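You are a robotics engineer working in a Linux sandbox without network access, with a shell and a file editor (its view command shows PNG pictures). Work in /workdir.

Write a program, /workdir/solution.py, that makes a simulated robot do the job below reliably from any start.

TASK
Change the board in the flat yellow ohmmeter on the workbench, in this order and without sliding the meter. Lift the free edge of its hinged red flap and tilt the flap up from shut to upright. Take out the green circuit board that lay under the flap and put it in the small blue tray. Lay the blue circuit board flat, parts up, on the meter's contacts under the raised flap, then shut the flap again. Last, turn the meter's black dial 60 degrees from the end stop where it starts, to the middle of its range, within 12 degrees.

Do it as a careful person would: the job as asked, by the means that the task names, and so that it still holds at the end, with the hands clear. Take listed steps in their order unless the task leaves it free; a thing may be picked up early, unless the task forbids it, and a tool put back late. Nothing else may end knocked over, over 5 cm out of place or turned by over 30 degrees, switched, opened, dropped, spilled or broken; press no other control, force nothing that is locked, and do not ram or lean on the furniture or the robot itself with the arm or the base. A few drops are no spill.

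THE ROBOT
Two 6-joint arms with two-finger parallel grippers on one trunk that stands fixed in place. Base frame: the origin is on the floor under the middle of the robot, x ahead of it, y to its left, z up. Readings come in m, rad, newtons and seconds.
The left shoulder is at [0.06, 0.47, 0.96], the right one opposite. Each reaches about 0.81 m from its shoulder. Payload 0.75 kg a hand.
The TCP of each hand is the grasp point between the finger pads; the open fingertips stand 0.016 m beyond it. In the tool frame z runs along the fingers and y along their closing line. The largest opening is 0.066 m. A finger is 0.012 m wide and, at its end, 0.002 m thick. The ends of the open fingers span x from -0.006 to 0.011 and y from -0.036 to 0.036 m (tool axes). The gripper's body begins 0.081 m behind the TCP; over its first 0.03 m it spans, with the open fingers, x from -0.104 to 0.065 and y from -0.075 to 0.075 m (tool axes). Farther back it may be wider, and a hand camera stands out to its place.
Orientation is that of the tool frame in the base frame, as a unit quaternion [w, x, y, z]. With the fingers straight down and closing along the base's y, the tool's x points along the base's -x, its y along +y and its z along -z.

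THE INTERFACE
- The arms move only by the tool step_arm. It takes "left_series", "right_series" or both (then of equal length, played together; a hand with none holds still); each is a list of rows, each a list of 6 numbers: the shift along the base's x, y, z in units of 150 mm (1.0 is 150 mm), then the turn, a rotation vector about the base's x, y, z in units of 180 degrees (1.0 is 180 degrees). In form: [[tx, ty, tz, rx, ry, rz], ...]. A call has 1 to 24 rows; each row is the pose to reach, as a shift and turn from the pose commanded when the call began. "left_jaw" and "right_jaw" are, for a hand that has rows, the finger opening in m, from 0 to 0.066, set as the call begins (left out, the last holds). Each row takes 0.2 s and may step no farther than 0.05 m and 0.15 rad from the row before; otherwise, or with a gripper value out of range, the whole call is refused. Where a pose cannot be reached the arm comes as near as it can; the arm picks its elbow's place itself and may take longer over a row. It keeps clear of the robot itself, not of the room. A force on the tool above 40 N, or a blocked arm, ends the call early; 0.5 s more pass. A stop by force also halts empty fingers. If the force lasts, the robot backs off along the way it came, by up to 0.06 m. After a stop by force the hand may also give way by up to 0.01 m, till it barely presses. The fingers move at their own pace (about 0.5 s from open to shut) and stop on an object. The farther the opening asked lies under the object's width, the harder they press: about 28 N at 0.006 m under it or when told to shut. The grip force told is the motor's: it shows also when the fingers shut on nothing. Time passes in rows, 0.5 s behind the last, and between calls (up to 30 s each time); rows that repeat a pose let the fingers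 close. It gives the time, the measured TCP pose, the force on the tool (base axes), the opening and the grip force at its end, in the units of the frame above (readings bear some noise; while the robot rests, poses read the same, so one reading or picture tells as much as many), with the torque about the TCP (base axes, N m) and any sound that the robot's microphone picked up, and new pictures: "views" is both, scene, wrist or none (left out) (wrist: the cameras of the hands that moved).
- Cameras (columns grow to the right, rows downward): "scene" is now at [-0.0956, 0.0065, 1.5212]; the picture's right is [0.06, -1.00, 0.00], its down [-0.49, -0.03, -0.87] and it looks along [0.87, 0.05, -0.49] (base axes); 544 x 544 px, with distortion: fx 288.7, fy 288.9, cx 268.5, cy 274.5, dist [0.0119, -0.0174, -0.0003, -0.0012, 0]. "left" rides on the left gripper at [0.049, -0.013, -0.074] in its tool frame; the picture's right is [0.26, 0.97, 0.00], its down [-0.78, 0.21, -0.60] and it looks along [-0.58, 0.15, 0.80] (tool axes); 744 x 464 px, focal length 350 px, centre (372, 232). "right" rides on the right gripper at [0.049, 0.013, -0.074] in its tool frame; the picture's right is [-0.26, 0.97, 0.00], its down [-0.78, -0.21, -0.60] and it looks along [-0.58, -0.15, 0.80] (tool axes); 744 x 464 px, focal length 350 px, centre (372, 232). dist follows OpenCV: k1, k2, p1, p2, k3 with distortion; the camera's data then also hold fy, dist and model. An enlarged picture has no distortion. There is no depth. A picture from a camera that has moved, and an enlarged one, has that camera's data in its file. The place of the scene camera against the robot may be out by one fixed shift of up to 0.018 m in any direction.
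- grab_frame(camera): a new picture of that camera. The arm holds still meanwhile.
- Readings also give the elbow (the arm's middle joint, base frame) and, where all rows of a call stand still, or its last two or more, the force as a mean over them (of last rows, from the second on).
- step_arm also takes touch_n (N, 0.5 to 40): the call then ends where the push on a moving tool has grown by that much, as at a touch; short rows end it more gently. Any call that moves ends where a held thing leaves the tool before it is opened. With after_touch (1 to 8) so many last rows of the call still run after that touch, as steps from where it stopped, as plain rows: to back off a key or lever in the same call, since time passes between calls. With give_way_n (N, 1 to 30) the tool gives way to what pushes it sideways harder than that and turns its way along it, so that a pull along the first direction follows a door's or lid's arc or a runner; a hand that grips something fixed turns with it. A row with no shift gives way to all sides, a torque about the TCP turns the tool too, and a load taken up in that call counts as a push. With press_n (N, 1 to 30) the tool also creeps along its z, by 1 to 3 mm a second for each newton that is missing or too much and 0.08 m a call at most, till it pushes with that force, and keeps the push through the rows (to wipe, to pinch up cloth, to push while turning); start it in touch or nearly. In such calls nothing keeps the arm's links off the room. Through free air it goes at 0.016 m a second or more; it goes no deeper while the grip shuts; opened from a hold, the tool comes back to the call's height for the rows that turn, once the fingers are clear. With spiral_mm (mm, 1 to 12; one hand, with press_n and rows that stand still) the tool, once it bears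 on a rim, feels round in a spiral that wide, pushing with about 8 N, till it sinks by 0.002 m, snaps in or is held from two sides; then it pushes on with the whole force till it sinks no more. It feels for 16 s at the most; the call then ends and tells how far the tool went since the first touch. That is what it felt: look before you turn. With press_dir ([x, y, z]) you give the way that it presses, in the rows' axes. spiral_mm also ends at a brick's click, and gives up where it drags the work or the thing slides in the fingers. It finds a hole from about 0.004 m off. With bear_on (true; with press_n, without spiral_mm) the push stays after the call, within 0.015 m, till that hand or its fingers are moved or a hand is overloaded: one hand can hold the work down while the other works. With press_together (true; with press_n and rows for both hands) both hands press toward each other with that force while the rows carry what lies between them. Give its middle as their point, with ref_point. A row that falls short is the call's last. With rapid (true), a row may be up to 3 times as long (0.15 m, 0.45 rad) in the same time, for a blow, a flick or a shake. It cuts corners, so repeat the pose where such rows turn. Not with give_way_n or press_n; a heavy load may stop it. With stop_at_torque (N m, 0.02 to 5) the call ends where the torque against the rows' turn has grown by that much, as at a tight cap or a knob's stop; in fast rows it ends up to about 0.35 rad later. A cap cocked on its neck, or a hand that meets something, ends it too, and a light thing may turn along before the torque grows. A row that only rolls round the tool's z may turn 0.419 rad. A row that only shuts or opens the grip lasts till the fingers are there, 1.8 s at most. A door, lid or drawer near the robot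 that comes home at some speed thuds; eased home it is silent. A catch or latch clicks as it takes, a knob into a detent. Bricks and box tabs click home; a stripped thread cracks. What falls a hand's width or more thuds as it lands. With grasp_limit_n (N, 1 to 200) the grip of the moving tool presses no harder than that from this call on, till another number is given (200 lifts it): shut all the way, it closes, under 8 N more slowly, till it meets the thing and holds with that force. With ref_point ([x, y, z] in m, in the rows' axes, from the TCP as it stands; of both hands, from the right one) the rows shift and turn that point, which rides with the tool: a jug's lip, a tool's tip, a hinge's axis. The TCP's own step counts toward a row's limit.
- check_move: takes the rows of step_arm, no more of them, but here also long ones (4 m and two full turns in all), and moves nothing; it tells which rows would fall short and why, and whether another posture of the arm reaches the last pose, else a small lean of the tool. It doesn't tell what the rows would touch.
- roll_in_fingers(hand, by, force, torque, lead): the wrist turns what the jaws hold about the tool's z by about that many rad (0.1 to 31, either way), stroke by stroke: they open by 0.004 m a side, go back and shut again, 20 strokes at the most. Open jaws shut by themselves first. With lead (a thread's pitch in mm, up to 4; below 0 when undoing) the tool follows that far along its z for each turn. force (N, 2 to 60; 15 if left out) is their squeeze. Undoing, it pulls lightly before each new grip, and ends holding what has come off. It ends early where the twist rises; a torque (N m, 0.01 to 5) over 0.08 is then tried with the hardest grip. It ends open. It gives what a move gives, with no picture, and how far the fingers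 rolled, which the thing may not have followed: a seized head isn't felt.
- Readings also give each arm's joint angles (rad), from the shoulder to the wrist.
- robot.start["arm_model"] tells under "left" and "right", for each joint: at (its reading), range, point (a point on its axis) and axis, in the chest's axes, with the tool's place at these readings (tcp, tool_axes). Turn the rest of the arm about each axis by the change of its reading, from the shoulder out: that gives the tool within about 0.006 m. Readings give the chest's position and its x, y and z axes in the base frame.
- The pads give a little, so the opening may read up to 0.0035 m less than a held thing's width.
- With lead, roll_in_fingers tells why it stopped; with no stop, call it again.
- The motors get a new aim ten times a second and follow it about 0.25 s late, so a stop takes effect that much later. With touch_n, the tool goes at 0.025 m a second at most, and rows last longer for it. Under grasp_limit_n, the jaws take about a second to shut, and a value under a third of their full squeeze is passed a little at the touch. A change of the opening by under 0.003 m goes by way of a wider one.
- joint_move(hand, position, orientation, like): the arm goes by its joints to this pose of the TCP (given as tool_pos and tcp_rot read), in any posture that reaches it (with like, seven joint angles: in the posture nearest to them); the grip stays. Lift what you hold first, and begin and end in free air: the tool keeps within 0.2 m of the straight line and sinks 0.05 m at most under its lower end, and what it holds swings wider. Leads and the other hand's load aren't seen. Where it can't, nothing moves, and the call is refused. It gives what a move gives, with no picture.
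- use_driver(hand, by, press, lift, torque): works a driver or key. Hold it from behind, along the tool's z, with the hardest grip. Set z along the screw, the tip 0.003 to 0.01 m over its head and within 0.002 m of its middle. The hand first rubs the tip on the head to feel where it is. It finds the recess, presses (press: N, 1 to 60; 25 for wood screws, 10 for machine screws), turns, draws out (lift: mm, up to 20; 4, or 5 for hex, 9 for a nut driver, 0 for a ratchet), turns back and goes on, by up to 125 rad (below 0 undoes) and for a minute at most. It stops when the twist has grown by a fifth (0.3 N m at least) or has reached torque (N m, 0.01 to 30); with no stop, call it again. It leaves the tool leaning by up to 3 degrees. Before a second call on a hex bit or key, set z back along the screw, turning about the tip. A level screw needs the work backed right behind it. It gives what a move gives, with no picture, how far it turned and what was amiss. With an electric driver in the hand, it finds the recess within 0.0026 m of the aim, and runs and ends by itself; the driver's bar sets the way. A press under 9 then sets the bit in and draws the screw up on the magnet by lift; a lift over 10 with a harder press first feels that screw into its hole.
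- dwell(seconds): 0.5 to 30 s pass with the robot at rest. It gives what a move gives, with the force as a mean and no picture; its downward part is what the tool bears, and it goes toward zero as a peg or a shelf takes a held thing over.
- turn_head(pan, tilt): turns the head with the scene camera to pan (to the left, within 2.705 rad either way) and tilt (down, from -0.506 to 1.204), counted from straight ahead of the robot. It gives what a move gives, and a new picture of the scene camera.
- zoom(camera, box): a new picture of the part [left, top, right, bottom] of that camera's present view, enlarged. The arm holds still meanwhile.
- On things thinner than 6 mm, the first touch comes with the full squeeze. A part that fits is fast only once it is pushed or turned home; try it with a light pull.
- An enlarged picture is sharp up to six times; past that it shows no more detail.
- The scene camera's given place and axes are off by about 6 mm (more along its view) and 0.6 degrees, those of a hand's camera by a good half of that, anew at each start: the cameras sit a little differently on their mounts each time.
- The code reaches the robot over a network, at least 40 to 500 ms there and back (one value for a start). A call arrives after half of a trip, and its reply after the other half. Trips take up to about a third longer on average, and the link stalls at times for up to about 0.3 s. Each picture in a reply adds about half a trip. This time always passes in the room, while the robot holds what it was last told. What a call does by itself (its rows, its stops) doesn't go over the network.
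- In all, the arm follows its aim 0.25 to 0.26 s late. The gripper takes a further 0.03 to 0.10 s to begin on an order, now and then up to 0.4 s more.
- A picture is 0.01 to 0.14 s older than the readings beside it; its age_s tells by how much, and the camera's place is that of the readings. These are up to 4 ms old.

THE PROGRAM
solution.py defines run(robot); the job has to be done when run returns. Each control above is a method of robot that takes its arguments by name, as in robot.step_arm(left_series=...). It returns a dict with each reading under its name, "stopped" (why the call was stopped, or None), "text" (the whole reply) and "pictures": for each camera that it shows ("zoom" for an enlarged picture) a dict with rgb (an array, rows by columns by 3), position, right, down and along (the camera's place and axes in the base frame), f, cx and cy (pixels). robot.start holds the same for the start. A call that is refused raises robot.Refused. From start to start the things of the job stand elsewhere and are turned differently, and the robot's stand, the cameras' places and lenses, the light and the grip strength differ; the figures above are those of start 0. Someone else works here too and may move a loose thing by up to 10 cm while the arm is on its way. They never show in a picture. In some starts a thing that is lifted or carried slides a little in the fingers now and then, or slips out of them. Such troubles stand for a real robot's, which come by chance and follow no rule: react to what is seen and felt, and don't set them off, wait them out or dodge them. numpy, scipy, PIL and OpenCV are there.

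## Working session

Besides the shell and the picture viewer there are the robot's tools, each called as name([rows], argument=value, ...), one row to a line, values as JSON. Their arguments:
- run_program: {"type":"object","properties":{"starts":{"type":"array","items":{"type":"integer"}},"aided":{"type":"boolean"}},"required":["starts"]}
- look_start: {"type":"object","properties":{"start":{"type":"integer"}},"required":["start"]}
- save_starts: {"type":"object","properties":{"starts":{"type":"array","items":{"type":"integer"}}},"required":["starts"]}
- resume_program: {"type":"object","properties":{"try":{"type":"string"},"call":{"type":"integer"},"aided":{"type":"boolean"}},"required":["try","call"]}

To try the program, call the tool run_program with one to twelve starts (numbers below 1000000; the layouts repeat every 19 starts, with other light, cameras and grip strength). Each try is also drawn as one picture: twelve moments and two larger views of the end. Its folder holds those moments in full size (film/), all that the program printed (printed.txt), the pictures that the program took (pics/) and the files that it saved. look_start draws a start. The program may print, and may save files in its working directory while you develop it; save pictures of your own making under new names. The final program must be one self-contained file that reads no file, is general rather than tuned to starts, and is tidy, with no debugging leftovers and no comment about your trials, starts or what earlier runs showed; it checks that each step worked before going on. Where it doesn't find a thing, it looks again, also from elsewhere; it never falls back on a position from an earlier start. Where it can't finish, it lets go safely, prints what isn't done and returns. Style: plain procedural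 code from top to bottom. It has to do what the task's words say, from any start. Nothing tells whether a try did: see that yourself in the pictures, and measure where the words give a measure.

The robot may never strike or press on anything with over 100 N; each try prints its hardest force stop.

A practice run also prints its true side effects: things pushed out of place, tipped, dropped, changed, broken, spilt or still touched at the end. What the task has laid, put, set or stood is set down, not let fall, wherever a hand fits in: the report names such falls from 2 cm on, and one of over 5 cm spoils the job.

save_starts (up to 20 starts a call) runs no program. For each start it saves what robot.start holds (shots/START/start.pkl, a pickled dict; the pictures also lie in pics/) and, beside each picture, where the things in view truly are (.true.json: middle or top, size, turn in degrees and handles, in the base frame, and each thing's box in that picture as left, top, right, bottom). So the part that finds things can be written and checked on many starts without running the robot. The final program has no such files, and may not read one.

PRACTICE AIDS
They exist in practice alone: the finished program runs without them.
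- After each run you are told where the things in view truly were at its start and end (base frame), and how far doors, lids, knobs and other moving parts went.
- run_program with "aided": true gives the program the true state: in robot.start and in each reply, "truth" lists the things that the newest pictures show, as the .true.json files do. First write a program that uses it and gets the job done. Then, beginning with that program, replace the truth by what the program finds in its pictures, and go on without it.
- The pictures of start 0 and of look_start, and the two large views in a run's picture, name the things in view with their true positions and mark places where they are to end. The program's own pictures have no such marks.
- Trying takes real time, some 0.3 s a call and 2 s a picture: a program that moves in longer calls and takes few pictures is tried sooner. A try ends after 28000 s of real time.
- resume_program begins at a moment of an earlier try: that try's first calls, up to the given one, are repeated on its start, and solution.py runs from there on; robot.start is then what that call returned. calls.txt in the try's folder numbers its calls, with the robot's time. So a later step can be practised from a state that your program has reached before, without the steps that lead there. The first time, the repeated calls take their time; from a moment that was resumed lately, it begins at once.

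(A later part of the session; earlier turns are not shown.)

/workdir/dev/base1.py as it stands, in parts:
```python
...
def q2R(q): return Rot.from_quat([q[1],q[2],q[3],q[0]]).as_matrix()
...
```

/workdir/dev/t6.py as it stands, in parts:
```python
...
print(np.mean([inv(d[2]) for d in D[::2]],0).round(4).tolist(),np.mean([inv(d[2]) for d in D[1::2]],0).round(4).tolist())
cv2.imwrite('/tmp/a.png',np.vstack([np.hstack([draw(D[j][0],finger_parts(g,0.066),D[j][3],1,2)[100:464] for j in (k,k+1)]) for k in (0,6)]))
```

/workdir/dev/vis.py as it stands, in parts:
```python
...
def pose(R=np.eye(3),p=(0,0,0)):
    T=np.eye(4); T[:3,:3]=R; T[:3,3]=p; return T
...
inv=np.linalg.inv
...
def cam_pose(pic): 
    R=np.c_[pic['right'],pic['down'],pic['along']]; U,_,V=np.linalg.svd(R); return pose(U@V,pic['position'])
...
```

View /tmp/m.png

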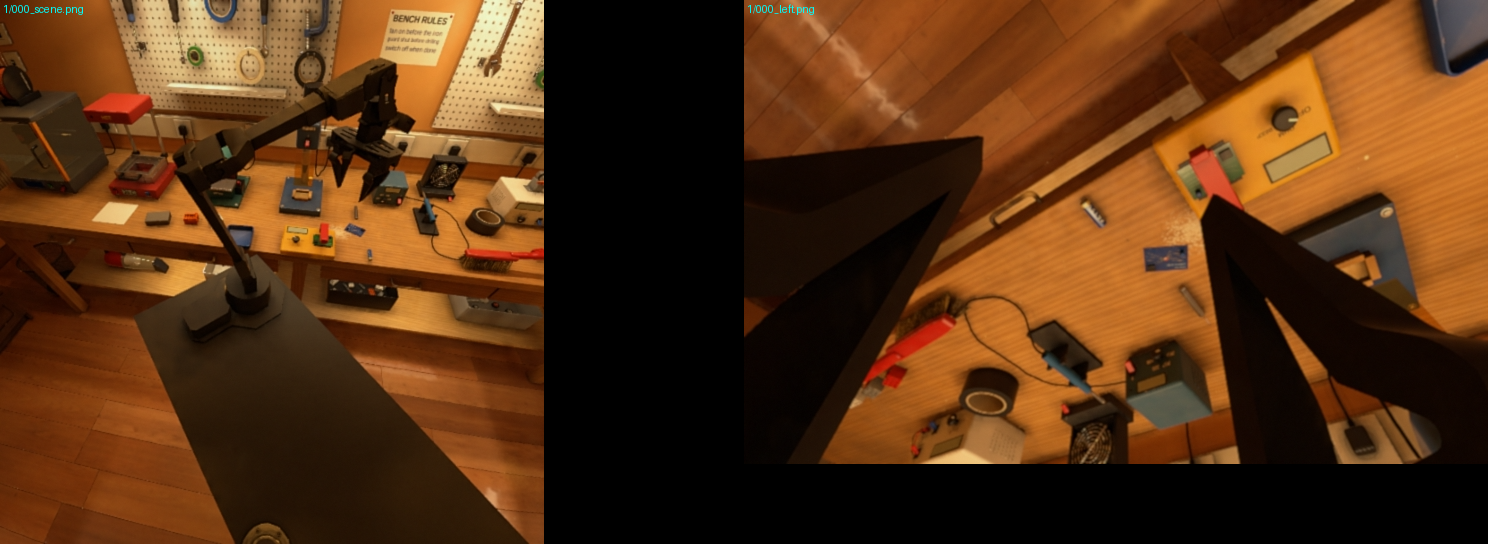

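```bash
mkdir -p /workdir/src && cd /workdir && cat > /tmp/x.py <<'EOF'
import pickle,numpy as np
P=pickle.load(open('runs/006_start0/pics.pkl','rb'))
for i in (0,1,4): print({k:(v if k!='rgb' else v.shape) for k,v in P[i][3].items()})
print({k:v for k,v in P[4][4].items() if k!='text'})
import sys; sys.path.insert(0,'dev')
from base1 import q2R
from vis import *
for i in range(0,19,3):
    s=pickle.load(open(f'shots/{i}/start.pkl','rb')); h='right'
    X=inv(pose(q2R(s[h+'_tcp_rot']),s[h+'_tool_pos']))@cam_pose(s['pictures'][h]); p=s['pictures'][h]
    print(X[:3,3].round(4),X[:3,2].round(3),p['f'],p['cx'],p['cy'],p.get('dist'),s['chest position'],s['arm_model']['left']['joints'][1] if 'joints' in s['arm_model']['left'] else list(s['arm_model']['left']))
EOF
python3 /tmp/x.py; python3 dev/t6.py | head -3
```

```text
{'position': array([-0.1085, -0.005 ,  1.4928]), 'right': array([-0.0512, -0.9987,  0.    ]), 'down': array([-0.7017,  0.036 , -0.7116]), 'along': array([ 0.7107, -0.0364, -0.7026]), 'f': 288.7, 'cx': 268.5, 'cy': 274.5, 'fy': 288.9, 'dist': array([ 0.0119, -0.0174, -0.0003, -0.0012,  0.    ]), 'model': 'radial', 'age_s': 0.092, 'rgb': (544, 544, 3)}
{'position': array([-0.1085, -0.005 ,  1.4928]), 'right': array([-0.0512, -0.9987,  0.    ]), 'down': array([-0.7018,  0.036 , -0.7115]), 'along': array([ 0.7106, -0.0364, -0.7027]), 'f': 1746.3, 'cx': 278.4, 'cy': 329.8, 'age_s': 0.096, 'rgb': (544, 544, 3)}
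{'position': array([ 0.3989, -0.1534,  1.0328]), 'right': array([-0.1751,  0.9837,  0.0403]), 'down': array([0.6899, 0.0934, 0.7178]), 'along': array([ 0.7024,  0.1535, -0.695 ]), 'f': 350.2, 'cx': 372.0, 'cy': 232.0, 'age_s': 0.092, 'rgb': (464, 744, 3)}
{'stopped': None, 'clock': 11.2, 'left_tool_pos': [0.2527, 0.449, 1.1075], 'left_tcp_rot': [-0.001, -0.002, 1.0, -0.01], 'left_contact_force': [6.3, -1.1, 1.6], 'left_moment': [0.01, -0.23, 0.03], 'left_opening': 0.0662, 'left_grasp_force': 0.1, 'left_joint angles': [0.089, -0.531, 0.0, 1.906, 0.021, 1.768, 0.094], 'left_elbow': [-0.0408, 0.4764, 1.2489], 'right_tool_pos': [0.4588, -0.1408, 0.9684], 'right_tcp_rot': [0.082, -0.213, 0.973, 0.017], 'right_contact_force': [0.1, 1.8, 6.2], 'right_moment': [-0.25, 0.23, -0.02], 'right_opening': 0.0662, 'right_grasp_force': 0.1, 'right_joint angles': [0.709, 0.464, 0.0, 1.229, -0.049, 1.29, 0.286], 'right_elbow': [0.2041, -0.3481, 1.2003], "right joints allow a turn about the tool's z of": [2.793, -3.316], 'chest position': [0.0, 0.0001, 0.96], 'chest axes': [[1.0, 0.0, 0.0], [0.0, 1.0, 0.0], [0.0, 0.0, 1.0]], 'head pan, tilt': [-0.051, 0.778]}
[ 0.0484  0.0136 -0.0732] [-0.578 -0.152  0.802] 350.2 372.0 232.0 None [0.0, 0.0001, 0.96] ['at', 'range', 'point', 'axis', 'slides', 'tcp', 'tool_axes']
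[ 0.0478  0.0129 -0.0735] [-0.577 -0.154  0.803] 350.2 372.0 232.0 None [0.0001, 0.0002, 0.9598] ['at', 'range', 'point', 'axis', 'slides', 'tcp', 'tool_axes']
[ 0.0479  0.0132 -0.0734] [-0.577 -0.154  0.802] 350.2 372.0 232.0 None [0.0001, -0.0, 0.96] ['at', 'range', 'point', 'axis', 'slides', 'tcp', 'tool_axes']
[ 0.0478  0.0132 -0.0735] [-0.577 -0.151  0.803] 350.2 372.0 232.0 None [0.0002, 0.0001, 0.96] ['at', 'range', 'point', 'axis', 'slides', 'tcp', 'tool_axes']
[ 0.0482  0.0132 -0.0736] [-0.576 -0.154  0.803] 350.2 372.0 232.0 None [-0.0, 0.0, 0.9599] ['at', 'range', 'point', 'axis', 'slides', 'tcp', 'tool_axes']
[ 0.048   0.0135 -0.0735] [-0.577 -0.151  0.803] 350.2 372.0 232.0 None [0.0, -0.0001, 0.96] ['at', 'range', 'point', 'axis', 'slides', 'tcp', 'tool_axes']
[ 0.0492  0.0132 -0.0734] [-0.577 -0.153  0.802] 350.2 372.0 232.0 None [0.0001, 0.0, 0.9599] ['at', 'range', 'point', 'axis', 'slides', 'tcp', 'tool_axes']
[217, 218, 207, 147, 196, 207, 188, 108, 215, 192, 201, 197, 183, 206, 212, 219, 208, 208, 215, 94, 203, 210, 197, 191, 105, 214, 210, 199, 219, 222, 194, 206, 201, 197, 197, 203, 179, 184] 0.105146406686227
xa=-1.59 xb=8.41 xc=-17.70 xd=17.82 t0=1.65 t1=21.42 s=4.42
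[[-0.1  0.1  0.5  5.7 -0.8 -2.9]
```

```bash
cd /workdir && cat > src/10_geometry.py <<'EOF'
"""Change the board in the ohmmeter: raise the flap, swap the boards, shut the flap, set the dial.

Everything is located by fitting outline models to the camera pictures. One Kalman filter holds the poses
of the things together with the errors of the arms' joint readings and of the cameras' mounts.
Lengths are in metres and angles in radians, except where a name or a table says otherwise.
"""
import functools
import itertools

import cv2
import numpy as np
from scipy.spatial import ConvexHull
from scipy.spatial.transform import Rotation

inv = np.linalg.inv
norm = np.linalg.norm
rad = np.radians
MM = 0.001
UP = np.array([0.0, 0.0, 1.0])


# ---------------------------------------------------------------- poses

def pose(rotation=np.eye(3), position=(0, 0, 0)):
    T = np.eye(4)
    T[:3, :3] = rotation
    T[:3, 3] = position
    return T


def rot_y(a):
    c, s = np.cos(a), np.sin(a)
    return np.array([[c, 0, s], [0, 1, 0], [-s, 0, c]])


def rot_z(a):
    c, s = np.cos(a), np.sin(a)
    return np.array([[c, -s, 0], [s, c, 0], [0, 0, 1]])


def small_pose(step):
    """The pose given by a rotation vector and a shift, six numbers in all."""
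    return pose(cv2.Rodrigues(np.array(step[:3], float))[0], step[3:])


def pose_step(T):
    return np.r_[Rotation.from_matrix(T[:3, :3]).as_rotvec(), T[:3, 3]]


def apply(T, points):
    return np.asarray(points, float) @ T[:3, :3].T + T[:3, 3]


def shifted(T, shift):
    return pose(T[:3, :3], T[:3, 3] + shift)


def backed_off(T, distance):
    return shifted(T, -distance * T[:3, 2])


def bearing(vector):
    return np.arctan2(vector[1], vector[0])


def wrap(angle, period=2 * np.pi):
    return (angle + period / 2) % period - period / 2


def levelled(T):
    return pose(rot_z(bearing(T[:3, 0])), T[:3, 3])


def between(poses, stride, turn):
    """Poses along the straight legs from the first pose to the last, in steps no larger than given."""
    path = []
    for A, B in zip(poses, poses[1:]):
        step = pose_step(inv(A) @ B)
        count = max(1, int(np.ceil(max(norm(step[3:]) / stride, norm(step[:3]) / turn))))
        path += [A @ small_pose(step * i / count) for i in range(1, count + 1)]
    return path


def pointing(azimuth, tilt):
    """Tool axes with the fingers leaning from straight down toward an azimuth and closing level."""
    return rot_z(azimuth) @ rot_y(np.pi - tilt)


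# ---------------------------------------------------------------- arms

HANDS = ('left', 'right')
SHOULDER = {'left': np.array([0.06, 0.47, 0.96]), 'right': np.array([0.06, -0.47, 0.96])}
JOINT_SIGN = {'left': np.array([-1, 1, 1, -1, 1, -1]), 'right': np.ones(6)}
UPPER_ARM = np.array([0.05955, 0.0, 0.3])
FOREARM = 0.3
HAND_LENGTH = 0.1997
WRIST_REACH = 0.598
JOINT_LOW = np.array([-2.9, -1.6, 0.3, -2.9, 0.12, -2.9])
JOINT_HIGH = np.array([2.9, 1.18, 2.9, 2.9, 2.1, 2.9])
WIDE_OPEN = 0.066


def tool_pose(hand, q):
    upper = rot_z(q[0]) @ rot_y(q[1])
    lower = upper @ rot_y(q[2])
    axes = lower @ rot_z(q[3]) @ rot_y(q[4]) @ rot_z(q[5])
    return pose(axes, SHOULDER[hand] + upper @ UPPER_ARM + FOREARM * lower[:, 2] + HAND_LENGTH * axes[:, 2])


def wrist_offset(hand, T):
    return T[:3, 3] - HAND_LENGTH * T[:3, 2] - SHOULDER[hand]


def joints_for(hand, T):
    """Joint angles for a tool pose, elbow up and wrist bent down; the arm is stretched if it is too far."""
    wrist = wrist_offset(hand, T)
    upper = norm(UPPER_ARM)
    crook = np.arctan2(UPPER_ARM[0], UPPER_ARM[2])
    bend = np.arccos(np.clip((wrist @ wrist - upper ** 2 - FOREARM ** 2) / (2 * upper * FOREARM), -1, 0.997))
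    waist = bearing(wrist)
    lift = np.arctan2(norm(wrist[:2]), wrist[2]) - np.arctan2(FOREARM * np.sin(bend), upper + FOREARM * np.cos(bend))
    W = (rot_z(waist) @ rot_y(lift + bend)).T @ T[:3, :3]
    return np.array([waist, lift - crook, bend + crook, np.arctan2(W[1, 2], W[0, 2]),
                     np.arccos(np.clip(W[2, 2], -1, 1)), np.arctan2(W[2, 1], -W[2, 0])])


EOF
cat > src/20_shapes.py <<'EOF'
# ---------------------------------------------------------------- shapes (tables in mm)
# The meter's frame lies on the bench under its middle, x toward the hinge, y toward the dial's side.
# A board's frame lies under its middle, x along its length.

PAD = np.array([0, -50, 34]) * MM
HINGE = np.array([48, -50, 70]) * MM
KNOB = np.array([-22, 45, 44.5]) * MM
KNOB_TOP = 52 * MM
CAPACITOR = np.array([25, 12.7, 1.6]) * MM
TRAY_FLOOR = np.array([0, 0, 2]) * MM
FINGER_CORNER = np.array([8.4, 0, 16]) * MM
BOARDS = ('green', 'blue')
THINGS = ('meter', 'tray') + BOARDS


def box(x0, x1, y0, y1, z0, z1, rounding=0.0):
    signs = np.array(list(itertools.product((-1, 1), repeat=3)))
    low, high = np.array([x0, y0, z0]), np.array([x1, y1, z1])
    corners = (low + high) / 2 + signs * ((high - low) / 2 - rounding)
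    bulges = np.array(list(itertools.product((0, 1), repeat=3))[1:], float)
    bulges /= norm(bulges, axis=1)[:, None]
    return np.unique((corners[:, None] + rounding * signs[:, None] * bulges).reshape(-1, 3), axis=0) * MM


def disc(x, y, *rings):
    """Points of a round, upright body, from its (radius, height) rings."""
    a = np.linspace(0, 2 * np.pi, 20, endpoint=False)
    return np.vstack([np.c_[x + r * np.cos(a), y + r * np.sin(a), np.full(len(a), z)] for r, z in rings]) * MM


def part(name, points, colour=None):
    """A convex piece of a thing. One without a colour only hides others."""
    hull = ConvexHull(points)
    return {'name': name, 'points': points, 'colour': colour, 'faces': points[hull.simplices],
            'planes': np.unique(hull.equations.round(7), axis=0)}


def moved_part(piece, T):
    normals = piece['planes'][:, :3] @ T[:3, :3].T
    planes = np.c_[normals, piece['planes'][:, 3] - normals @ T[:3, 3]]
    return {**piece, 'points': apply(T, piece['points']), 'planes': planes}


def board_shape(colour):
    x, y, z = CAPACITOR / MM
    return [part('plate', box(-35, 35, -25, 25, 0, z), colour),
            part('capacitor', disc(x, y, (3.6, z), (3.6, 12), (2.6, 13)), 'blue'),
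            part('chip', box(-31.7, -18.5, -20.8, -9.9, z, 6.3), 'black')]


FLAP_SHAPE = [part('flap', box(-93, 2, -14, 14, -3, 3, 2), 'red'), part('tab', box(-103, -93, -10, 10, -2.6, 18, 2), 'red')]
SHAPES = {
    'meter': [part('body', box(-70, 70, -95, 95, 4.4, 32, 8.2), 'yellow'),
              part('pad', box(-30, 30, -80, -20, 32, 34), 'black'),
              part('post', box(39.2, 57.5, -63.5, -36.5, 30, 65, 2.5), 'black'),
              part('display', box(26, 57.6, 7, 83, 31.5, 32.1), 'black'),
              part('knob', disc(-22, 45, (13.2, 44.7), (14, 47), (14, 49), (12.7, 51.6)), 'black'),
              part('stem', disc(-22, 45, (6.3, 32), (6.3, 44.7)), 'black')],
    'tray': [part('tray', np.vstack([disc(x, y, (9, 0), (11, 3), (11, 24), (10, 25))
                                     for x in (-44, 44) for y in (-39, 39)]), 'blue')],
    'green': board_shape('green'),
    'blue': board_shape('blue'),
}
TRAY_WALLS = [box(-55, -51, -50, 50, 0, 25), box(51, 55, -50, 50, 0, 25),
              box(-55, 55, -50, -46, 0, 25), box(-55, 55, 46, 50, 0, 25)]


def flap_pose(angle):
    return pose(rot_y(angle), HINGE)


@functools.lru_cache(maxsize=None)
def hand_shape(opening_mm):
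    """The pieces of a hand in its tool frame."""
    sections = [(16, -1.6, 8.4, 0, 1.65), (-30, -17.7, 17.8, 4.4, 21.4), (-81, -30, 30, 4.4, 26)]
    pieces = []
    for side in (-1, 1):
        rings = [np.array([[x, side * (opening_mm / 2 + y), z] for x in (x0, x1) for y in (y0, y1)]) * MM
                 for z, x0, x1, y0, y1 in sections]
        pieces += [part('tip', np.vstack(rings[:2]), 'black'), part('finger', np.vstack(rings[1:]))]
    return pieces + [part('rail', box(-32, 32, -75, 75, -111, -81)), part('lens', box(30, 65, -32, 32, -111, -70)),
                     part('block', box(-106, -30, -23, 23, -135, -94)), part('wrist', box(-35, 35, -35, 35, -230, -111))]


@functools.lru_cache(maxsize=None)
def hand_points(opening_mm):
    """Points spread over the surface of a hand, for checking how near it comes to things."""
    cloud = []
    for piece in hand_shape(opening_mm):
        spacing = 0.004 if piece['name'] == 'tip' else 0.01
        points = []
        for a, b, c in piece['faces']:
            count = int(max(norm(b - a), norm(c - a), norm(c - b)) / spacing) + 1
            points += [a + (b - a) * i / count + (c - a) * j / count
                       for i in range(count + 1) for j in range(count + 1 - i)]
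        points = np.array(points)
        cloud += [points[np.unique(np.round(points / spacing), axis=0, return_index=True)[1]], piece['points']]
    return np.vstack(cloud)


EOF
cat > src/30_belief.py <<'EOF'
# ---------------------------------------------------------------- what is known about the world
# Each frame hangs from a parent and has six uncertain numbers: a small turn and shift, or, for a hand,
# the errors of its six joint readings.

FRAMES = HANDS + ('left base', 'right base', 'left camera', 'right camera', 'scene camera', 'head', 'bench') + THINGS
BENCH_HEIGHT_GUESS = 0.8
LYING = (0.004, 0.004, 0.15, 0.015, 0.015, 0.0005)
FALLEN = (0.15, 0.15, 0.15, 0.015, 0.015, 0.012)
JOINT_DRIFT = np.array([0.003, 0.003, 0.003, 0.012, 0.006, 0.012])

world = {}


def block(name):
    return slice(6 * FRAMES.index(name), 6 * FRAMES.index(name) + 6)


def joint_readings(hand):
    return np.delete(world['reply'][hand + '_joint angles'], 2) * JOINT_SIGN[hand]


def locate(name, tweak=None):
    """The pose of a frame in the base frame, optionally with one frame's numbers changed a little."""
    if name is None:
        return np.eye(4)
    step = tweak[1] if tweak and tweak[0] == name else None
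    if name in HANDS:
        q = joint_readings(name) + world['joint error'][name]
        return locate(name + ' base', tweak) @ tool_pose(name, q if step is None else q + step)
    T = locate(world['parent'][name], tweak) @ world['pose'][name]
    return T if step is None else T @ small_pose(step)


def lineage(name):
    if name is None:
        return []
    return [name] + lineage(name + ' base' if name in HANDS else world['parent'][name])


def attach(name, parent, T, spread):
    """Start afresh on a frame: it hangs from this parent, at the pose T in the base frame."""
    world['parent'][name] = parent
    world['pose'][name] = inv(locate(parent)) @ T
    world['covariance'][block(name)] = 0
    world['covariance'][:, block(name)] = 0
    loosen(name, spread)


def loosen(name, spread):
    world['covariance'][block(name), block(name)] += np.diag(np.square(spread))


def known(name):
    return name in world['pose']


def relative(observer, name):
    """The pose of one frame seen from another, and how it changes with the uncertain numbers."""
    T = inv(locate(observer)) @ locate(name)
    jacobian = np.zeros((6, 6 * len(FRAMES)))
    for frame in set(lineage(observer)) ^ set(lineage(name)):
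        for i, step in enumerate(np.eye(6) * 1e-5):
            change = inv(T) @ inv(locate(observer, (frame, step))) @ locate(name, (frame, step))
            jacobian[:, block(frame).start + i] = pose_step(change) / 1e-5
    return T, jacobian


def correct(jacobian, prior, step, information):
    """Take in a measured change of a relative pose."""
    gain = world['covariance'] @ jacobian.T @ inv(prior)
    world['covariance'] -= gain @ (prior - inv(inv(prior) + information)) @ gain.T
    change = gain @ step
    for name in FRAMES:
        if name in HANDS:
            world['joint error'][name] = world['joint error'][name] + change[block(name)]
        elif known(name):
            world['pose'][name] = world['pose'][name] @ small_pose(change[block(name)])


def note(reply):
    """Keep the newest readings. An arm's errors are less sure the farther it has moved."""
    before = {hand: joint_readings(hand) for hand in HANDS}
    world['reply'] = reply
    for hand in HANDS:
        travel = np.abs(joint_readings(hand) - before[hand])
        loosen(hand, JOINT_DRIFT * np.sqrt(0.5 * travel + 0.5 * travel.max()))
        loosen(hand + ' base', np.array([0, 0, 0, 1, 1, 1]) * MM * np.sqrt(travel.max()))
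    return reply


def camera_pose(picture):
    u, _, v = np.linalg.svd(np.c_[picture['right'], picture['down'], picture['along']])
    return pose(u @ v, picture['position'])


def begin(robot):
    start = robot.start
    world.clear()
    world.update({'robot': robot, 'reply': start, 'parent': {}, 'pose': {}, 'flap': 0.0, 'flap sure': True,
                  'covariance': np.zeros((6 * len(FRAMES),) * 2), 'joint error': {}, 'command': {}, 'lag': {}})
    for hand in HANDS:
        world['joint error'][hand] = np.zeros(6)
        world['command'][hand] = joint_readings(hand)
        world['lag'][hand] = np.zeros((2, 6))
        attach(hand + ' base', None, np.eye(4), (0, 0, 0, 0.002, 0.002, 0.002))
        loosen(hand, (0.02, 0.02, 0.02, 0.045, 0.03, 0.045))
        attach(hand + ' camera', hand, camera_pose(start['pictures'][hand]), (0.005,) * 3 + (0.003,) * 3)
    attach('head', None, camera_pose(start['pictures']['scene']), np.zeros(6))
    attach('scene camera', 'head', locate('head'), (0.01,) * 3 + (0.012,) * 3)
    attach('bench', None, pose(position=BENCH_HEIGHT_GUESS * UP), (0.002, 0.002, 0, 0, 0, 0.02))


def opening_mm(hand):
    return max(0, round(world['reply'][hand + '_opening'] / MM))


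def pieces_of(name):
    """The pieces of a thing or a hand as it now stands, in its own frame."""
    if name in HANDS:
        return hand_shape(opening_mm(name))
    if name != 'meter':
        return SHAPES[name]
    flap = [moved_part(piece, flap_pose(world['flap'])) for piece in FLAP_SHAPE]
    return SHAPES['meter'] + [piece if world['flap sure'] else {**piece, 'colour': None} for piece in flap]


EOF
cat > src/40_vision.py <<'EOF'
# ---------------------------------------------------------------- fitting outlines to pictures

EDGE_WEIGHT = {'red': 1.0, 'green': 1.0, 'blue': 1.0, 'black': 0.6, 'yellow': 0.3}
KEY_COLOUR = {'meter': 'red', 'tray': 'blue', 'green': 'green', 'blue': 'blue'}
GOOD_FIT = 0.6


def soft_step(x):
    return 1 / (1 + np.exp(-np.clip(x, -30, 30)))


def project(picture, points):
    """Pixels of points given in the camera's frame."""
    depth = np.maximum(points[..., 2], 1e-3)
    x, y = points[..., 0] / depth, points[..., 1] / depth
    if picture.get('dist') is not None:
        k1, k2, p1, p2, k3 = picture['dist']
        r = np.minimum(x * x + y * y, 2.5)
        s = 1 + r * (k1 + r * (k2 + r * k3))
        x, y = x * s + 2 * p1 * x * y + p2 * (r + 2 * x * x), y * s + p1 * (r + 2 * y * y) + 2 * p2 * x * y
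    return np.stack([picture['cx'] - 0.5 + picture['f'] * x,
                     picture['cy'] - 0.5 + picture.get('fy', picture['f']) * y], -1)


def sample(image, pixels):
    grid = pixels.reshape(len(pixels), -1, 2).astype(np.float32)
    values = cv2.remap(image, grid[..., 0], grid[..., 1], cv2.INTER_LINEAR, borderMode=cv2.BORDER_REPLICATE)
    return values.reshape(pixels.shape[:-1] + image.shape[2:])


def prepare(picture, camera):
    """A picture with its colour maps and with a mask of what the camera's own fingers leave free."""
    smooth = cv2.GaussianBlur(picture['rgb'].astype(np.float32), (0, 0), 0.7)
    r, g, b = np.log(smooth + 8).transpose(2, 0, 1)
    light = smooth.max(2) / np.percentile(smooth.max(2), 85)
    maps = {'red': soft_step((r - g - 1.1) / 0.1) * soft_step((light - 0.2) / 0.04),
            'green': soft_step((g - r + 0.15) / 0.08) * soft_step((g - b - 0.25) / 0.1),
            'blue': soft_step((b - r + 0.55) / 0.15) * soft_step((b - g + 0.25) / 0.08),
            'black': soft_step((0.36 - light) / 0.07),
            'yellow': soft_step((g - b - 1.2) / 0.1) * soft_step((0.8 - r + g) / 0.1)}
    inside = np.zeros(light.shape, np.float32)
    inside[3:-3, 3:-3] = 1
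    view = {**picture, 'camera': camera + ' camera', 'smooth': smooth, 'maps': maps, 'inside': inside}
    fingers = np.zeros(light.shape, np.uint8)
    if camera in HANDS:
        T = inv(locate(view['camera'])) @ locate(camera)
        for piece in pieces_of(camera)[:4]:
            pixels = np.clip(project(view, apply(T, piece['points'])), -5000, 5000)
            cv2.fillConvexPoly(fingers, cv2.convexHull(pixels.astype(np.int32)), 1)
    view['free'] = inside * (1 - cv2.dilate(fingers, np.ones((11, 11))))
    return view


def ray_entry(piece, eye, points):
    """Where the rays from the eye through the points enter a piece: 0 at the eye, 1 at the point, inf if never."""
    normals = piece['planes'][:, :3]
    rate = (points - eye) @ normals.T
    t = -(normals @ eye + piece['planes'][:, 3]) / np.where(np.abs(rate) < 1e-12, 1e-12, rate)
    enter, leave = np.where(rate < 0, t, 0).max(1), np.where(rate >= 0, t, np.inf).min(1)
    return np.where(enter < leave, enter, np.inf)


def bystanders(name, view):
    """The pieces of the other things and hands, in the frame of the named thing."""
    others = [other for other in THINGS + HANDS if other != name and (other in HANDS or known(other))
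              and other + ' camera' != view['camera'] and other != world['parent'].get(name) == 'tray']
    back = inv(locate(name))
    return [moved_part(piece, back @ locate(other)) for other in others for piece in pieces_of(other)]


def outline(view, pieces, others, T, spacing):
    """Points on the visible outlines of the pieces, with their outward directions in the picture and colours."""
    eye = inv(T)[:3, 3]
    found = [(np.zeros((0, 3)), np.zeros((0, 2)), np.zeros(0, str))]
    for piece in pieces:
        seen = apply(T, piece['points'])
        if piece['colour'] is None or seen[:, 2].min() < 0.008:
            continue
        pixels = project(view, seen)
        a = cv2.convexHull(pixels.astype(np.float32), returnPoints=False)[:, 0]
        b = np.roll(a, -1)
        sides = pixels[b] - pixels[a]
        lengths = norm(sides, axis=1) + 1e-9
        ends = np.r_[0, np.cumsum(lengths)]
        along = np.arange(spacing / 2, min(ends[-1], 4000), spacing)
        k = np.searchsorted(ends, along) - 1
        t = (along - ends[k]) / lengths[k]
        t = t * seen[a[k], 2] / (t * seen[a[k], 2] + (1 - t) * seen[b[k], 2])
        points = piece['points'][a[k]] * (1 - t[:, None]) + piece['points'][b[k]] * t[:, None]
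        normals = np.c_[sides[k, 1], -sides[k, 0]] / lengths[k, None]
        depth = apply(T, points)[:, 2]
        margin = np.c_[normals, np.zeros(len(k))] * (2 * depth[:, None] / view['f']) @ T[:3, :3]
        keep = np.ones(len(k), bool)
        for other in pieces + others:
            if other is piece or not len(k):
                continue
            keep &= ray_entry(other, eye, points - margin) > 1 - 0.0008 / depth
            beside = ray_entry(other, eye, points + margin)
            if other['colour'] == piece['colour'] or other['name'] == 'finger':
                keep &= np.isinf(beside)
            elif other['name'] != 'body':
                keep &= beside > 1 - 0.004 / depth
            if piece['name'] == 'plate' and other['colour'] == 'black':
                keep &= np.isinf(beside) | (points[:, 2] > 0.0008)
        found.append((points[keep], normals[keep], np.full(keep.sum(), piece['colour'])))
    return [np.concatenate(column) for column in zip(*found)]


def pixel_rates(view, T, points):
    """How the pixels of points change with a small turn and shift of their frame: an n x 2 x 6 array."""
    pixels = project(view, apply(T, points))
    rates = np.stack([project(view, apply(T, points + 1e-5 * axis)) - pixels for axis in np.eye(3)], -1) / 1e-5
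    return np.concatenate([np.cross(points[:, None], rates), rates], -1)


def edge_score(view, free, pixels, normals, colours, shifts):
    """For each shift in the picture, how well the colours end along an outline."""
    score = np.zeros(len(shifts))
    for colour in set(colours):
        at = pixels[colours == colour][:, None] + shifts
        out = 2.5 * normals[colours == colour][:, None]
        drop = sample(view['maps'][colour], at - out) - sample(view['maps'][colour], at + out)
        score += EDGE_WEIGHT[colour] * (np.maximum(drop, 0) * sample(free, at)).sum(0)
    return score


def rough_fit(view, free, pieces, others, T, prior):
    """The best of the poses that the prior allows, to a few pixels: its score and its step from T."""
    points, normals, colours = outline(view, pieces, others, T, 6)
    if len(points) < 8:
        return 0.0, np.zeros(6)
    rates = pixel_rates(view, T, points)
    slide = rates.mean(0)
    slide_spread = slide @ prior @ slide.T
    to_step = prior @ slide.T @ inv(slide_spread)
    root = (np.eye(6) - to_step @ slide) @ np.linalg.cholesky(prior)
    _, sizes, modes = np.linalg.svd((rates @ root).reshape(-1, 6) / np.sqrt(len(points)), full_matrices=False)
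    levels = [np.linspace(-2.4, 2.4, min(2 * int(size / 1.5) + 3, most))[1:-1] if size > 1.5 else [0]
              for size, most in zip(sizes, (9, 7, 5))]
    reach = np.clip(3 * np.sqrt(np.diag(slide_spread)), 6, 100)
    shifts = np.array(list(itertools.product(*[np.arange(-r // 3 * 3, r + 1, 3) for r in reach])))
    likely = np.exp(-0.02 * ((shifts @ inv(slide_spread + 9 * np.eye(2))) * shifts).sum(1))
    best = (0.0, np.zeros(6))
    for mix in itertools.product(*levels):
        step = root @ modes[:3].T @ mix
        pixels = project(view, apply(T @ small_pose(step), points))
        score = edge_score(view, free, pixels, normals, colours, shifts) * likely
        if score.max() > best[0]:
            best = (score.max(), step + to_step @ shifts[score.argmax()])
    return best


def nearest_edges(view, free, pixels, normals, colours, reach):
    """How far out from each outline point its colour ends, and whether it does so within reach."""
    offsets = np.arange(-reach - 2, reach + 2.1, 0.5)
    lines = pixels[:, None] + normals[:, None] * offsets[:, None]
    share = np.zeros(lines.shape[:2])
    for colour in set(colours):
        share[colours == colour] = sample(view['maps'][colour], lines[colours == colour])
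    shade = sample(view['smooth'], lines)
    drop = share[:, :-8] - share[:, 8:]
    contrast = norm(shade[:, 3:-5] - shade[:, 5:-3], axis=2)
    offsets = offsets[4:-4]
    merit = np.maximum(drop, 0) * np.sqrt(contrast) * np.exp(-0.5 * (offsets / reach) ** 2) * sample(free, lines[:, 4:-4])
    best = merit.argmax(1)
    found = (drop[np.arange(len(best)), best] > 0.25) & (best > 0) & (best < len(offsets) - 1)
    weight = np.where(np.abs(offsets - offsets[best][:, None]) <= 1.6, contrast, 0)
    weight = np.maximum(weight - 0.5 * weight.max(1, keepdims=True), 0) + 1e-9
    return (weight * offsets).sum(1) / weight.sum(1), found


def fine_fit(view, free, pieces, others, T, prior, step):
    """Pull the outline onto the edges: the share of it that fits, the step from T, and that step's information."""
    for reach in (10, 7, 5, 4, 3, 3):
        points, normals, colours = outline(view, pieces, others, T @ small_pose(step), 4)
        pixels = project(view, apply(T @ small_pose(step), points))
        shown = sample(free, pixels) > 0.5 if len(points) else np.zeros(0, bool)
        if shown.sum() < 20:
            return 0.0, step, None
        points, normals, colours, pixels = points[shown], normals[shown], colours[shown], pixels[shown]
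        gap, found = nearest_edges(view, free, pixels, normals, colours, reach)
        edges = pixels + normals * gap[:, None]
        trust = np.array([EDGE_WEIGHT[colour] for colour in colours])
        for _ in range(3):
            now = T @ small_pose(step)
            miss = ((edges - project(view, apply(now, points))) * normals).sum(1)
            rates = (pixel_rates(view, now, points) * normals[..., None]).sum(1)
            weight = found / (1 + (miss / (0.35 * reach)) ** 2) ** 2 / (0.25 * reach) ** 2 * min(1, 40 / len(points))
            information = rates.T @ (rates * weight[:, None])
            step = step + np.linalg.solve(information + inv(prior), rates.T @ (weight * miss) - inv(prior) @ step)
    return (trust * found * (np.abs(miss) < 1.3)).sum() / (trust.sum() + 5), step, information


def expectation(name, view):
    """A thing's expected pose in a camera's frame, with its Jacobian and covariance."""
    T, jacobian = relative(view['camera'], name)
    slack = np.diag(np.square([0.003] * 3 + [0.0003] * 3))
    return T, jacobian, jacobian @ world['covariance'] @ jacobian.T + slack


def sight(name, view, needed=GOOD_FIT):
    """Look for a thing, or for the camera's own fingers, where expected. If it is there, learn from it."""
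    T, jacobian, prior = expectation(name, view)
    free = view['inside' if name in HANDS else 'free']
    fit = (view, free, pieces_of(name), [] if name in HANDS else bystanders(name, view), T, prior)
    share, step, information = fine_fit(*fit, rough_fit(*fit)[1])
    surprise = np.sqrt(step @ inv(prior) @ step)
    trace('sight', name, view, T @ small_pose(step), share, surprise, step)
    if share < needed or surprise > 7:
        return False
    correct(jacobian, prior, step, information)
    return True


def blob_places(view, colour, height):
    """Where the patches of a colour would be if they were at this height over the bench, largest first."""
    _, _, stats, centres = cv2.connectedComponentsWithStats((view['maps'][colour] * view['free'] > 0.5).astype(np.uint8))
    camera = locate(view['camera'])
    places = []
    for i in 1 + np.argsort(-stats[1:, cv2.CC_STAT_AREA]):
        ray = camera[:3, :3] @ np.r_[(centres[i] + 0.5 - (view['cx'], view['cy'])) / view['f'], 1]
        depth = (locate('bench')[2, 3] + height - camera[2, 3]) / min(ray[2], -1e-3)
        place = camera[:3, 3] + depth * ray
        area = stats[i, cv2.CC_STAT_AREA] * (depth / view['f']) ** 2
        if 3e-4 < area < 0.016 and min(norm(place - SHOULDER[hand]) for hand in HANDS) < 0.9:
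            places.append(place)
    return places


def discover(name, view, place, spread=LYING):
    """Try a thing at every turn with its key colour at this place. If it fits, it is known from then on."""
    anchor = np.array([-0.005, -0.05, 0.072] if name == 'meter' else [0, 0, 0.012 if name == 'tray' else 0.002])
    remembered = dict(world['parent']), dict(world['pose']), world['covariance'].copy()
    guesses = []
    for yaw in rad(np.arange(0, 180 if name == 'tray' else 360, 20)):
        guess = pose(rot_z(yaw), place - rot_z(yaw) @ anchor)
        attach(name, 'bench', guess, spread)
        T, _, prior = expectation(name, view)
        fit = (view, view['free'], pieces_of(name), bystanders(name, view), T, prior)
        guesses.append((*rough_fit(*fit), guess, fit))
    guesses.sort(key=lambda entry: -entry[0])
    share, guess = max(((fine_fit(*fit, step)[0], guess) for _, step, guess, fit in guesses[:4]), key=lambda e: e[0])
    attach(name, 'bench', guess, spread)
    if share >= GOOD_FIT and sight(name, view):
        return True
    world['parent'], world['pose'], world['covariance'] = remembered
    return False


def trace(*a):
    pass


EOF
cat > dev/build.py <<'EOF'
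import sys,glob
src=''.join(open(f).read() for f in sorted(glob.glob('/workdir/src/*.py')))
for f in sys.argv[1:]: src+='\n\n'+open(f).read()
open('/workdir/solution.py','w').write(src.rstrip('\n')+'\n')
EOF
cat > dev/lib.py <<'EOF'
import glob,pickle,time,sys
for f in sorted(glob.glob('/workdir/src/*.py')): exec(compile(open(f).read(),f,'exec'),globals())
np.set_printoptions(precision=1,suppress=True,linewidth=170)
IMS=[]
def overlay(name,view,T,scale=1):
    im=cv2.resize(view['rgb'],None,fx=scale,fy=scale,interpolation=cv2.INTER_CUBIC)[...,::-1].copy()
    P=outline(view,pieces_of(name),[] if name in HANDS else bystanders(name,view),T,3)[0]
    if len(P):
      for u in (project(view,apply(T,P))+.5)*scale-.5:
        if abs(u).max()<5000: cv2.circle(im,(int(round(u[0])),int(round(u[1]))),0 if scale<2 else 1,(255,255,0),-1)
    return im
def trace(kind,name,view,T,share,surprise,step):
    print('  %-6s %-13s share %.2f surprise %.1f'%(name,view['camera'],share,surprise),step*1000)
    im=overlay(name,view,T); cv2.putText(im,'%d %s %.2f'%(len(IMS),name,share),(3,14),0,0.5,(255,255,255),1); IMS.append(im)
def sheet(idx,cols=3,scale=0.7,out='/tmp/a.png'):
    ims=[]
    for i in idx:
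        c=np.zeros((464,744,3),np.uint8); im=IMS[i]
        if im.shape[0]>464: im=cv2.resize(im,(464,464),interpolation=cv2.INTER_AREA)
        c[:im.shape[0],:im.shape[1]]=im; ims.append(cv2.resize(c,None,fx=scale,fy=scale,interpolation=cv2.INTER_AREA))
    while len(ims)%cols: ims.append(ims[0]*0)
    cv2.imwrite(out,np.vstack([np.hstack(ims[j:j+cols]) for j in range(0,len(ims),cols)]))
class Obj: pass
EOF
sed -i "s/and other + ' camera' != view\['camera'\] and other != world\['parent'\].get(name) == 'tray'\]/and other + ' camera' != view['camera'] and not other == world['parent'].get(name) == 'tray']/" src/40_vision.py
cat > dev/u1.py <<'EOF'
exec(open('/workdir/dev/lib.py').read())
P=pickle.load(open('runs/006_start0/pics.pkl','rb'))
r=Obj(); r.start=pickle.load(open('shots/0/start.pkl','rb')); begin(r)
note(P[0][4]); world['pose']['head']=camera_pose(P[0][3])
v=prepare(P[0][3],'scene')
for c,h in(('red',0.072),('blue',0.005),('green',0.036)): print(c,np.array(blob_places(v,c,h))*1000)
for i,name,h in((1,'meter',0.072),(2,'tray',0.012),(3,'blue',0.002)):
    v=prepare(P[i][3],'scene')
    for p in blob_places(v,KEY_COLOUR[name],h):
        t=time.time(); ok=discover(name,v,p); print(name,p*1000,ok,time.time()-t)
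        if ok: break
    if name=='meter':
        attach('green','meter',locate('meter')@pose(rot_z(-np.pi/2),PAD),(0.004,0.004,0.05,0.003,0.003,0.0005)); sight('green',v)
def show():
    print({n:(np.round(locate(n)[:3,3]*1000,1).tolist(),round(np.degrees(bearing(locate(n)[:3,0])),1)) for n in THINGS if known(n)})
show()
for i in range(4,26):
    tag,h,k,pic,rd=P[i]; note(rd); t=time.time(); print(i,h)
    sight(h,prepare(pic,h),0.45); v=prepare(pic,h)
    for n in THINGS: sight(n,v)
    print('   ',world['joint error'][h]*1000,'%.1fs'%(time.time()-t))
show()
pickle.dump(IMS,open('/tmp/ims.pkl','wb'))
EOF
python3 dev/u1.py 2>&1 | grep -v "share 0.00"
```

```text
red [[ 800.5  763.5  872. ]
 [ 589.9 -550.8  872. ]
 [ 378.6  641.1  872. ]
 [ 601.5  -77.6  872. ]
 [ 590.1  512.4  872. ]]
blue [[ 668.7  152.2  805. ]
 [ 682.7 -207.8  805. ]
 [ 891.1 -383.7  805. ]]
green [[792.4 470.5 836. ]
 [604.4 -56.2 836. ]
 [664.1 798.1 836. ]]
  meter  scene camera  share 0.88 surprise 2.6 [   4.1   -7.1 -350.5   17.6   -5.1   -0.3]
meter [599.6 -78.1 872. ] True 91.5758376121521
  green  scene camera  share 0.73 surprise 0.6 [-2.5 -2.4  3.   0.   1.   0. ]
  tray   scene camera  share 0.61 surprise 0.9 [ -0.2   0.4 -93.7 -10.1   1.1  -0.2]
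tray [658.4 152.  809.9] True 2.969919443130493
  blue   scene camera  share 0.82 surprise 1.6 [ -0.7  -0.8 244.3   0.1  -0.   -0.1]
blue [ 680.3 -208.2  800. ] True 3.7989065647125244
{'meter': ([598.4, -28.8, 798.0], np.float64(-0.0)), 'tray': ([650.2, 149.7, 797.9], np.float64(14.6)), 'green': ([598.8, -78.2, 832.0], np.float64(-89.8)), 'blue': ([680.1, -208.3, 797.9], np.float64(134.0))}
4 right
  meter  right camera  share 0.91 surprise 1.8 [-26.3 -28.   54.3  13.4   0.3   0.1]
  green  right camera  share 0.56 surprise 1.9 [ 4.1 -1.2  1.1  2.9  0.7  0.4]
  blue   right camera  share 0.62 surprise 1.6 [-1.1  2.5 -1.5 -3.7  2.1  0.5]
    [ 10.3 -14.   10.   32.5  13.2  56.3] 5.2s
5 right
  meter  right camera  share 0.87 surprise 1.0 [ 2.6  4.3  2.8 -0.3  1.7  0.8]
  green  right camera  share 0.72 surprise 1.4 [ 3.6 -1.5  2.   0.1  0.6  0.6]
  blue   right camera  share 0.81 surprise 1.3 [-0.3 -4.3  0.1  0.1 -1.1 -0.9]
    [  2.7 -16.3  15.2  30.8   9.7  47.5] 1.3s
6 right
  meter  right camera  share 0.82 surprise 0.9 [-0.3  2.3 -2.6  0.9  0.6  0.5]
  tray   right camera  share 0.47 surprise 1.3 [-2.6  1.6 -1.9  1.5 -0.6 -1.1]
  green  right camera  share 0.81 surprise 0.7 [ 0.9 -0.9  1.1  0.1  0.4  0. ]
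  blue   right camera  share 0.83 surprise 0.8 [ 2.5 -0.5 -0.5 -0.  -0.3 -0.5]
    [  3.1 -15.6  19.3  29.5   3.7  46. ] 1.1s
7 right
  meter  right camera  share 0.87 surprise 0.8 [-0.9  0.3  2.4 -0.9  0.9  0.6]
  tray   right camera  share 0.60 surprise 1.0 [-2.1  0.4 -1.4  1.3 -0.4 -0.9]
  green  right camera  share 0.83 surprise 0.8 [ 1.2 -1.6 -1.4  0.2  0.2  0.1]
  blue   right camera  share 0.85 surprise 0.9 [ 0.5 -0.3 -0.7  0.4 -0.  -0.3]
    [  2.8 -13.8  18.8  30.5   0.4  46.5] 1.2s
8 right
  meter  right camera  share 0.57 surprise 0.9 [ 2.6 -0.5 -2.  -0.   0.7  2.4]
  green  right camera  share 0.83 surprise 1.2 [ 8.9  6.6  1.9  0.4 -0.2  2. ]
  blue   right camera  share 0.86 surprise 1.4 [ 4.1 -1.8 -2.   1.  -0.3 -0.4]
    [  5.1 -14.4  20.7  23.8  -3.   55. ] 1.1s
9 right
  meter  right camera  share 0.90 surprise 1.0 [ 1.1  8.7  4.  -1.6 -0.8 -0.1]
  green  right camera  share 0.67 surprise 1.3 [-5.3 -1.2  0.  -0.2  0.  -0.4]
  blue   right camera  share 0.76 surprise 0.7 [ 1.8  0.6  0.8 -0.2 -0.2  0.4]
    [  4.8 -14.1  18.3  29.2  -4.9  44.8] 1.2s
10 right
  meter  right camera  share 0.55 surprise 0.6 [ 3.6  1.7  5.7 -2.4  1.8  0.7]
  green  right camera  share 0.66 surprise 0.7 [-4.5  2.   6.2 -2.3 -1.9  0.3]
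    [  4.  -14.5  18.   35.8  -4.   37.5] 4.7s
11 right
  meter  right camera  share 0.85 surprise 0.5 [ 2.7 -2.4 -0.3  0.5 -0.2  0.6]
  tray   right camera  share 0.84 surprise 0.2 [-0.4 -0.5  0.9 -0.2  0.1  0.1]
  green  right camera  share 0.81 surprise 1.0 [-2.4 -1.8  0.8 -0.1 -0.  -0.3]
  blue   right camera  share 0.78 surprise 0.3 [-0.3  1.2  0.9 -0.  -0.1  0.1]
    [  4.5 -14.1  17.6  35.   -1.2  39.1] 1.1s
12 right
  meter  right camera  share 0.88 surprise 0.4 [ 0.7  2.4  4.4 -1.3  1.2 -0.9]
  tray   right camera  share 0.33 surprise 0.7 [-1.4 -1.2  2.8  0.3  0.1 -0. ]
  green  right camera  share 0.80 surprise 0.7 [-2.   0.8 -1.9  0.   0.3 -0.1]
  blue   right camera  share 0.83 surprise 0.3 [ 0.2 -0.2 -0.  -0.1  0.1  0.1]
    [  3.4 -15.   16.5  29.    0.1  44. ] 1.1s
13 right
  meter  right camera  share 0.91 surprise 0.5 [-1.2 -0.8 -1.6  0.6 -0.7  0.7]
  tray   right camera  share 0.43 surprise 0.6 [-0.7  1.1  3.  -0.1  0.4  0. ]
  green  right camera  share 0.72 surprise 0.7 [-0.2  1.1 -0.4  0.1  0.1 -0.3]
  blue   right camera  share 0.80 surprise 0.5 [ 0.6 -0.5  1.6 -0.1 -0.2  0.2]
    [  3.7 -13.8  15.8  30.1  -0.9  43.9] 1.2s
14 right
  meter  right camera  share 0.87 surprise 0.6 [ 2.8 -1.8  3.1 -0.5  1.   0.8]
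  tray   right camera  share 0.59 surprise 0.5 [-0.3 -0.3  1.4 -0.1  0.2 -0.3]
  green  right camera  share 0.63 surprise 0.8 [ 2.2  0.1 -1.2  0.1 -0.1  0.3]
    [  3.3 -12.5  15.9  26.7  -0.7  48.5] 1.6s
15 right
  meter  right camera  share 0.86 surprise 0.5 [-1.2 -0.1 -2.3  1.3 -1.2 -0.3]
  tray   right camera  share 0.04 surprise 0.3 [ 0.5 -0.3 -0.3  0.1 -0.   0.2]
  green  right camera  share 0.72 surprise 0.5 [-0.  -0.1 -0.2  0.  -0.  -0.3]
  blue   right camera  share 0.76 surprise 0.4 [ 0.6  0.1 -0.6 -0.1  0.1  0.2]
    [  4.4 -12.6  15.4  28.3  -2.1  46.5] 1.1s
16 right
  meter  right camera  share 0.46 surprise 2.0 [ -8.1 -14.6  12.9  -0.9  -0.1   1.7]
  blue   right camera  share 0.83 surprise 0.4 [ 0.2  1.5  1.4  0.6 -0.5 -0.1]
    [  3.4 -11.6  14.7  29.1  -2.   46.8] 32.7s
17 right
  blue   right camera  share 0.85 surprise 1.2 [-2.   0.4 -0.8  0.6 -0.7  0.7]
    [ 2.3 -9.7 13.3 32.3 -0.7 42. ] 104.8s
18 right
  meter  right camera  share 0.60 surprise 1.0 [ 4.9 -2.7  4.5 -0.5  1.9  2.2]
  blue   right camera  share 0.86 surprise 3.2 [ 4.6 -3.6 -3.9 -0.7  2.1 -1.3]
    [ 3.1 -9.2 14.1 24.4 -3.8 44.8] 1.4s
19 right
  meter  right camera  share 0.87 surprise 0.9 [-4.9  0.7  1.6 -0.1 -1.5 -3. ]
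  green  right camera  share 0.71 surprise 2.6 [-3.   1.8 -4.6 -0.5 -0.9 -0.7]
  blue   right camera  share 0.80 surprise 1.1 [-0.2  3.6  2.9 -0.4 -0.5  0.6]
    [  3.3 -10.2  11.6  29.   -4.1  45.1] 1.2s
20 left
  meter  left camera   share 0.79 surprise 2.3 [-44.9  32.2  41.8  10.1  -4.8  -0.1]
  tray   left camera   share 0.41 surprise 1.1 [-1.6  7.4  2.7 -0.5  0.1 -1.2]
  green  left camera   share 0.72 surprise 2.0 [ 1.7 -0.1  4.5  0.2  0.8  1. ]
    [-15.4 -11.5  14.4  46.7   7.2  30.7] 3.0s
21 left
  meter  left camera   share 0.82 surprise 1.2 [ 1.2  8.1 -1.8 -0.   0.5 -2.1]
  tray   left camera   share 0.57 surprise 1.6 [-4.   6.9  1.4 -0.9 -0.1 -0.9]
  green  left camera   share 0.78 surprise 0.9 [ 0.4 -1.1  0.4 -0.2  0.4  0.1]
    [-16.  -14.4  18.6  50.5   0.3  29.8] 1.0s
22 left
  meter  left camera   share 0.79 surprise 1.0 [-3.7  6.7  0.3  0.6  0.2  0.5]
  tray   left camera   share 0.56 surprise 0.7 [ 0.2  1.   0.5  0.4 -0.   0.3]
  green  left camera   share 0.86 surprise 1.0 [ 1.7 -3.  -2.  -0.2  0.1 -0.1]
    [-16.6 -17.2  22.5  55.   -2.5  31.3] 1.5s
23 left
  meter  left camera   share 0.85 surprise 0.9 [ 0.  -1.  -4.9  1.6 -1.7  1.3]
  tray   left camera   share 0.50 surprise 0.4 [-0.5  1.7  1.1 -0.1  0.1  0. ]
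  green  left camera   share 0.62 surprise 1.0 [-0.9  0.9  1.1  0.3 -0.2 -0.3]
  blue   left camera   share 0.86 surprise 0.5 [ 0.4 -1.6 -0.2  0.   0.2 -0. ]
    [-18.1 -15.1  21.6  55.5  -0.1  25.1] 1.3s
24 left
  meter  left camera   share 0.45 surprise 1.5 [-10.6   9.2  11.2  -1.2  -2.1   2.3]
  tray   left camera   share 0.48 surprise 0.7 [-0.8  1.5 -5.6 -1.9 -1.  -0.9]
    [-18.1 -15.1  21.6  55.5  -0.1  25.1] 0.9s
25 left
  meter  left camera   share 0.45 surprise 1.3 [-11.5   8.8   8.5  -1.1  -3.    2.9]
  tray   left camera   share 0.45 surprise 0.9 [-7.1  7.2  5.5 -1.8 -2.  -0.7]
    [-18.1 -15.1  21.6  55.5  -0.1  25.1] 1.0s
{'meter': ([598.1, -30.4, 800.2], np.float64(0.3)), 'tray': ([650.6, 148.0, 799.5], np.float64(14.7)), 'green': ([599.8, -80.4, 833.8], np.float64(-89.6)), 'blue': ([681.8, -210.4, 799.3], np.float64(134.1))}
```

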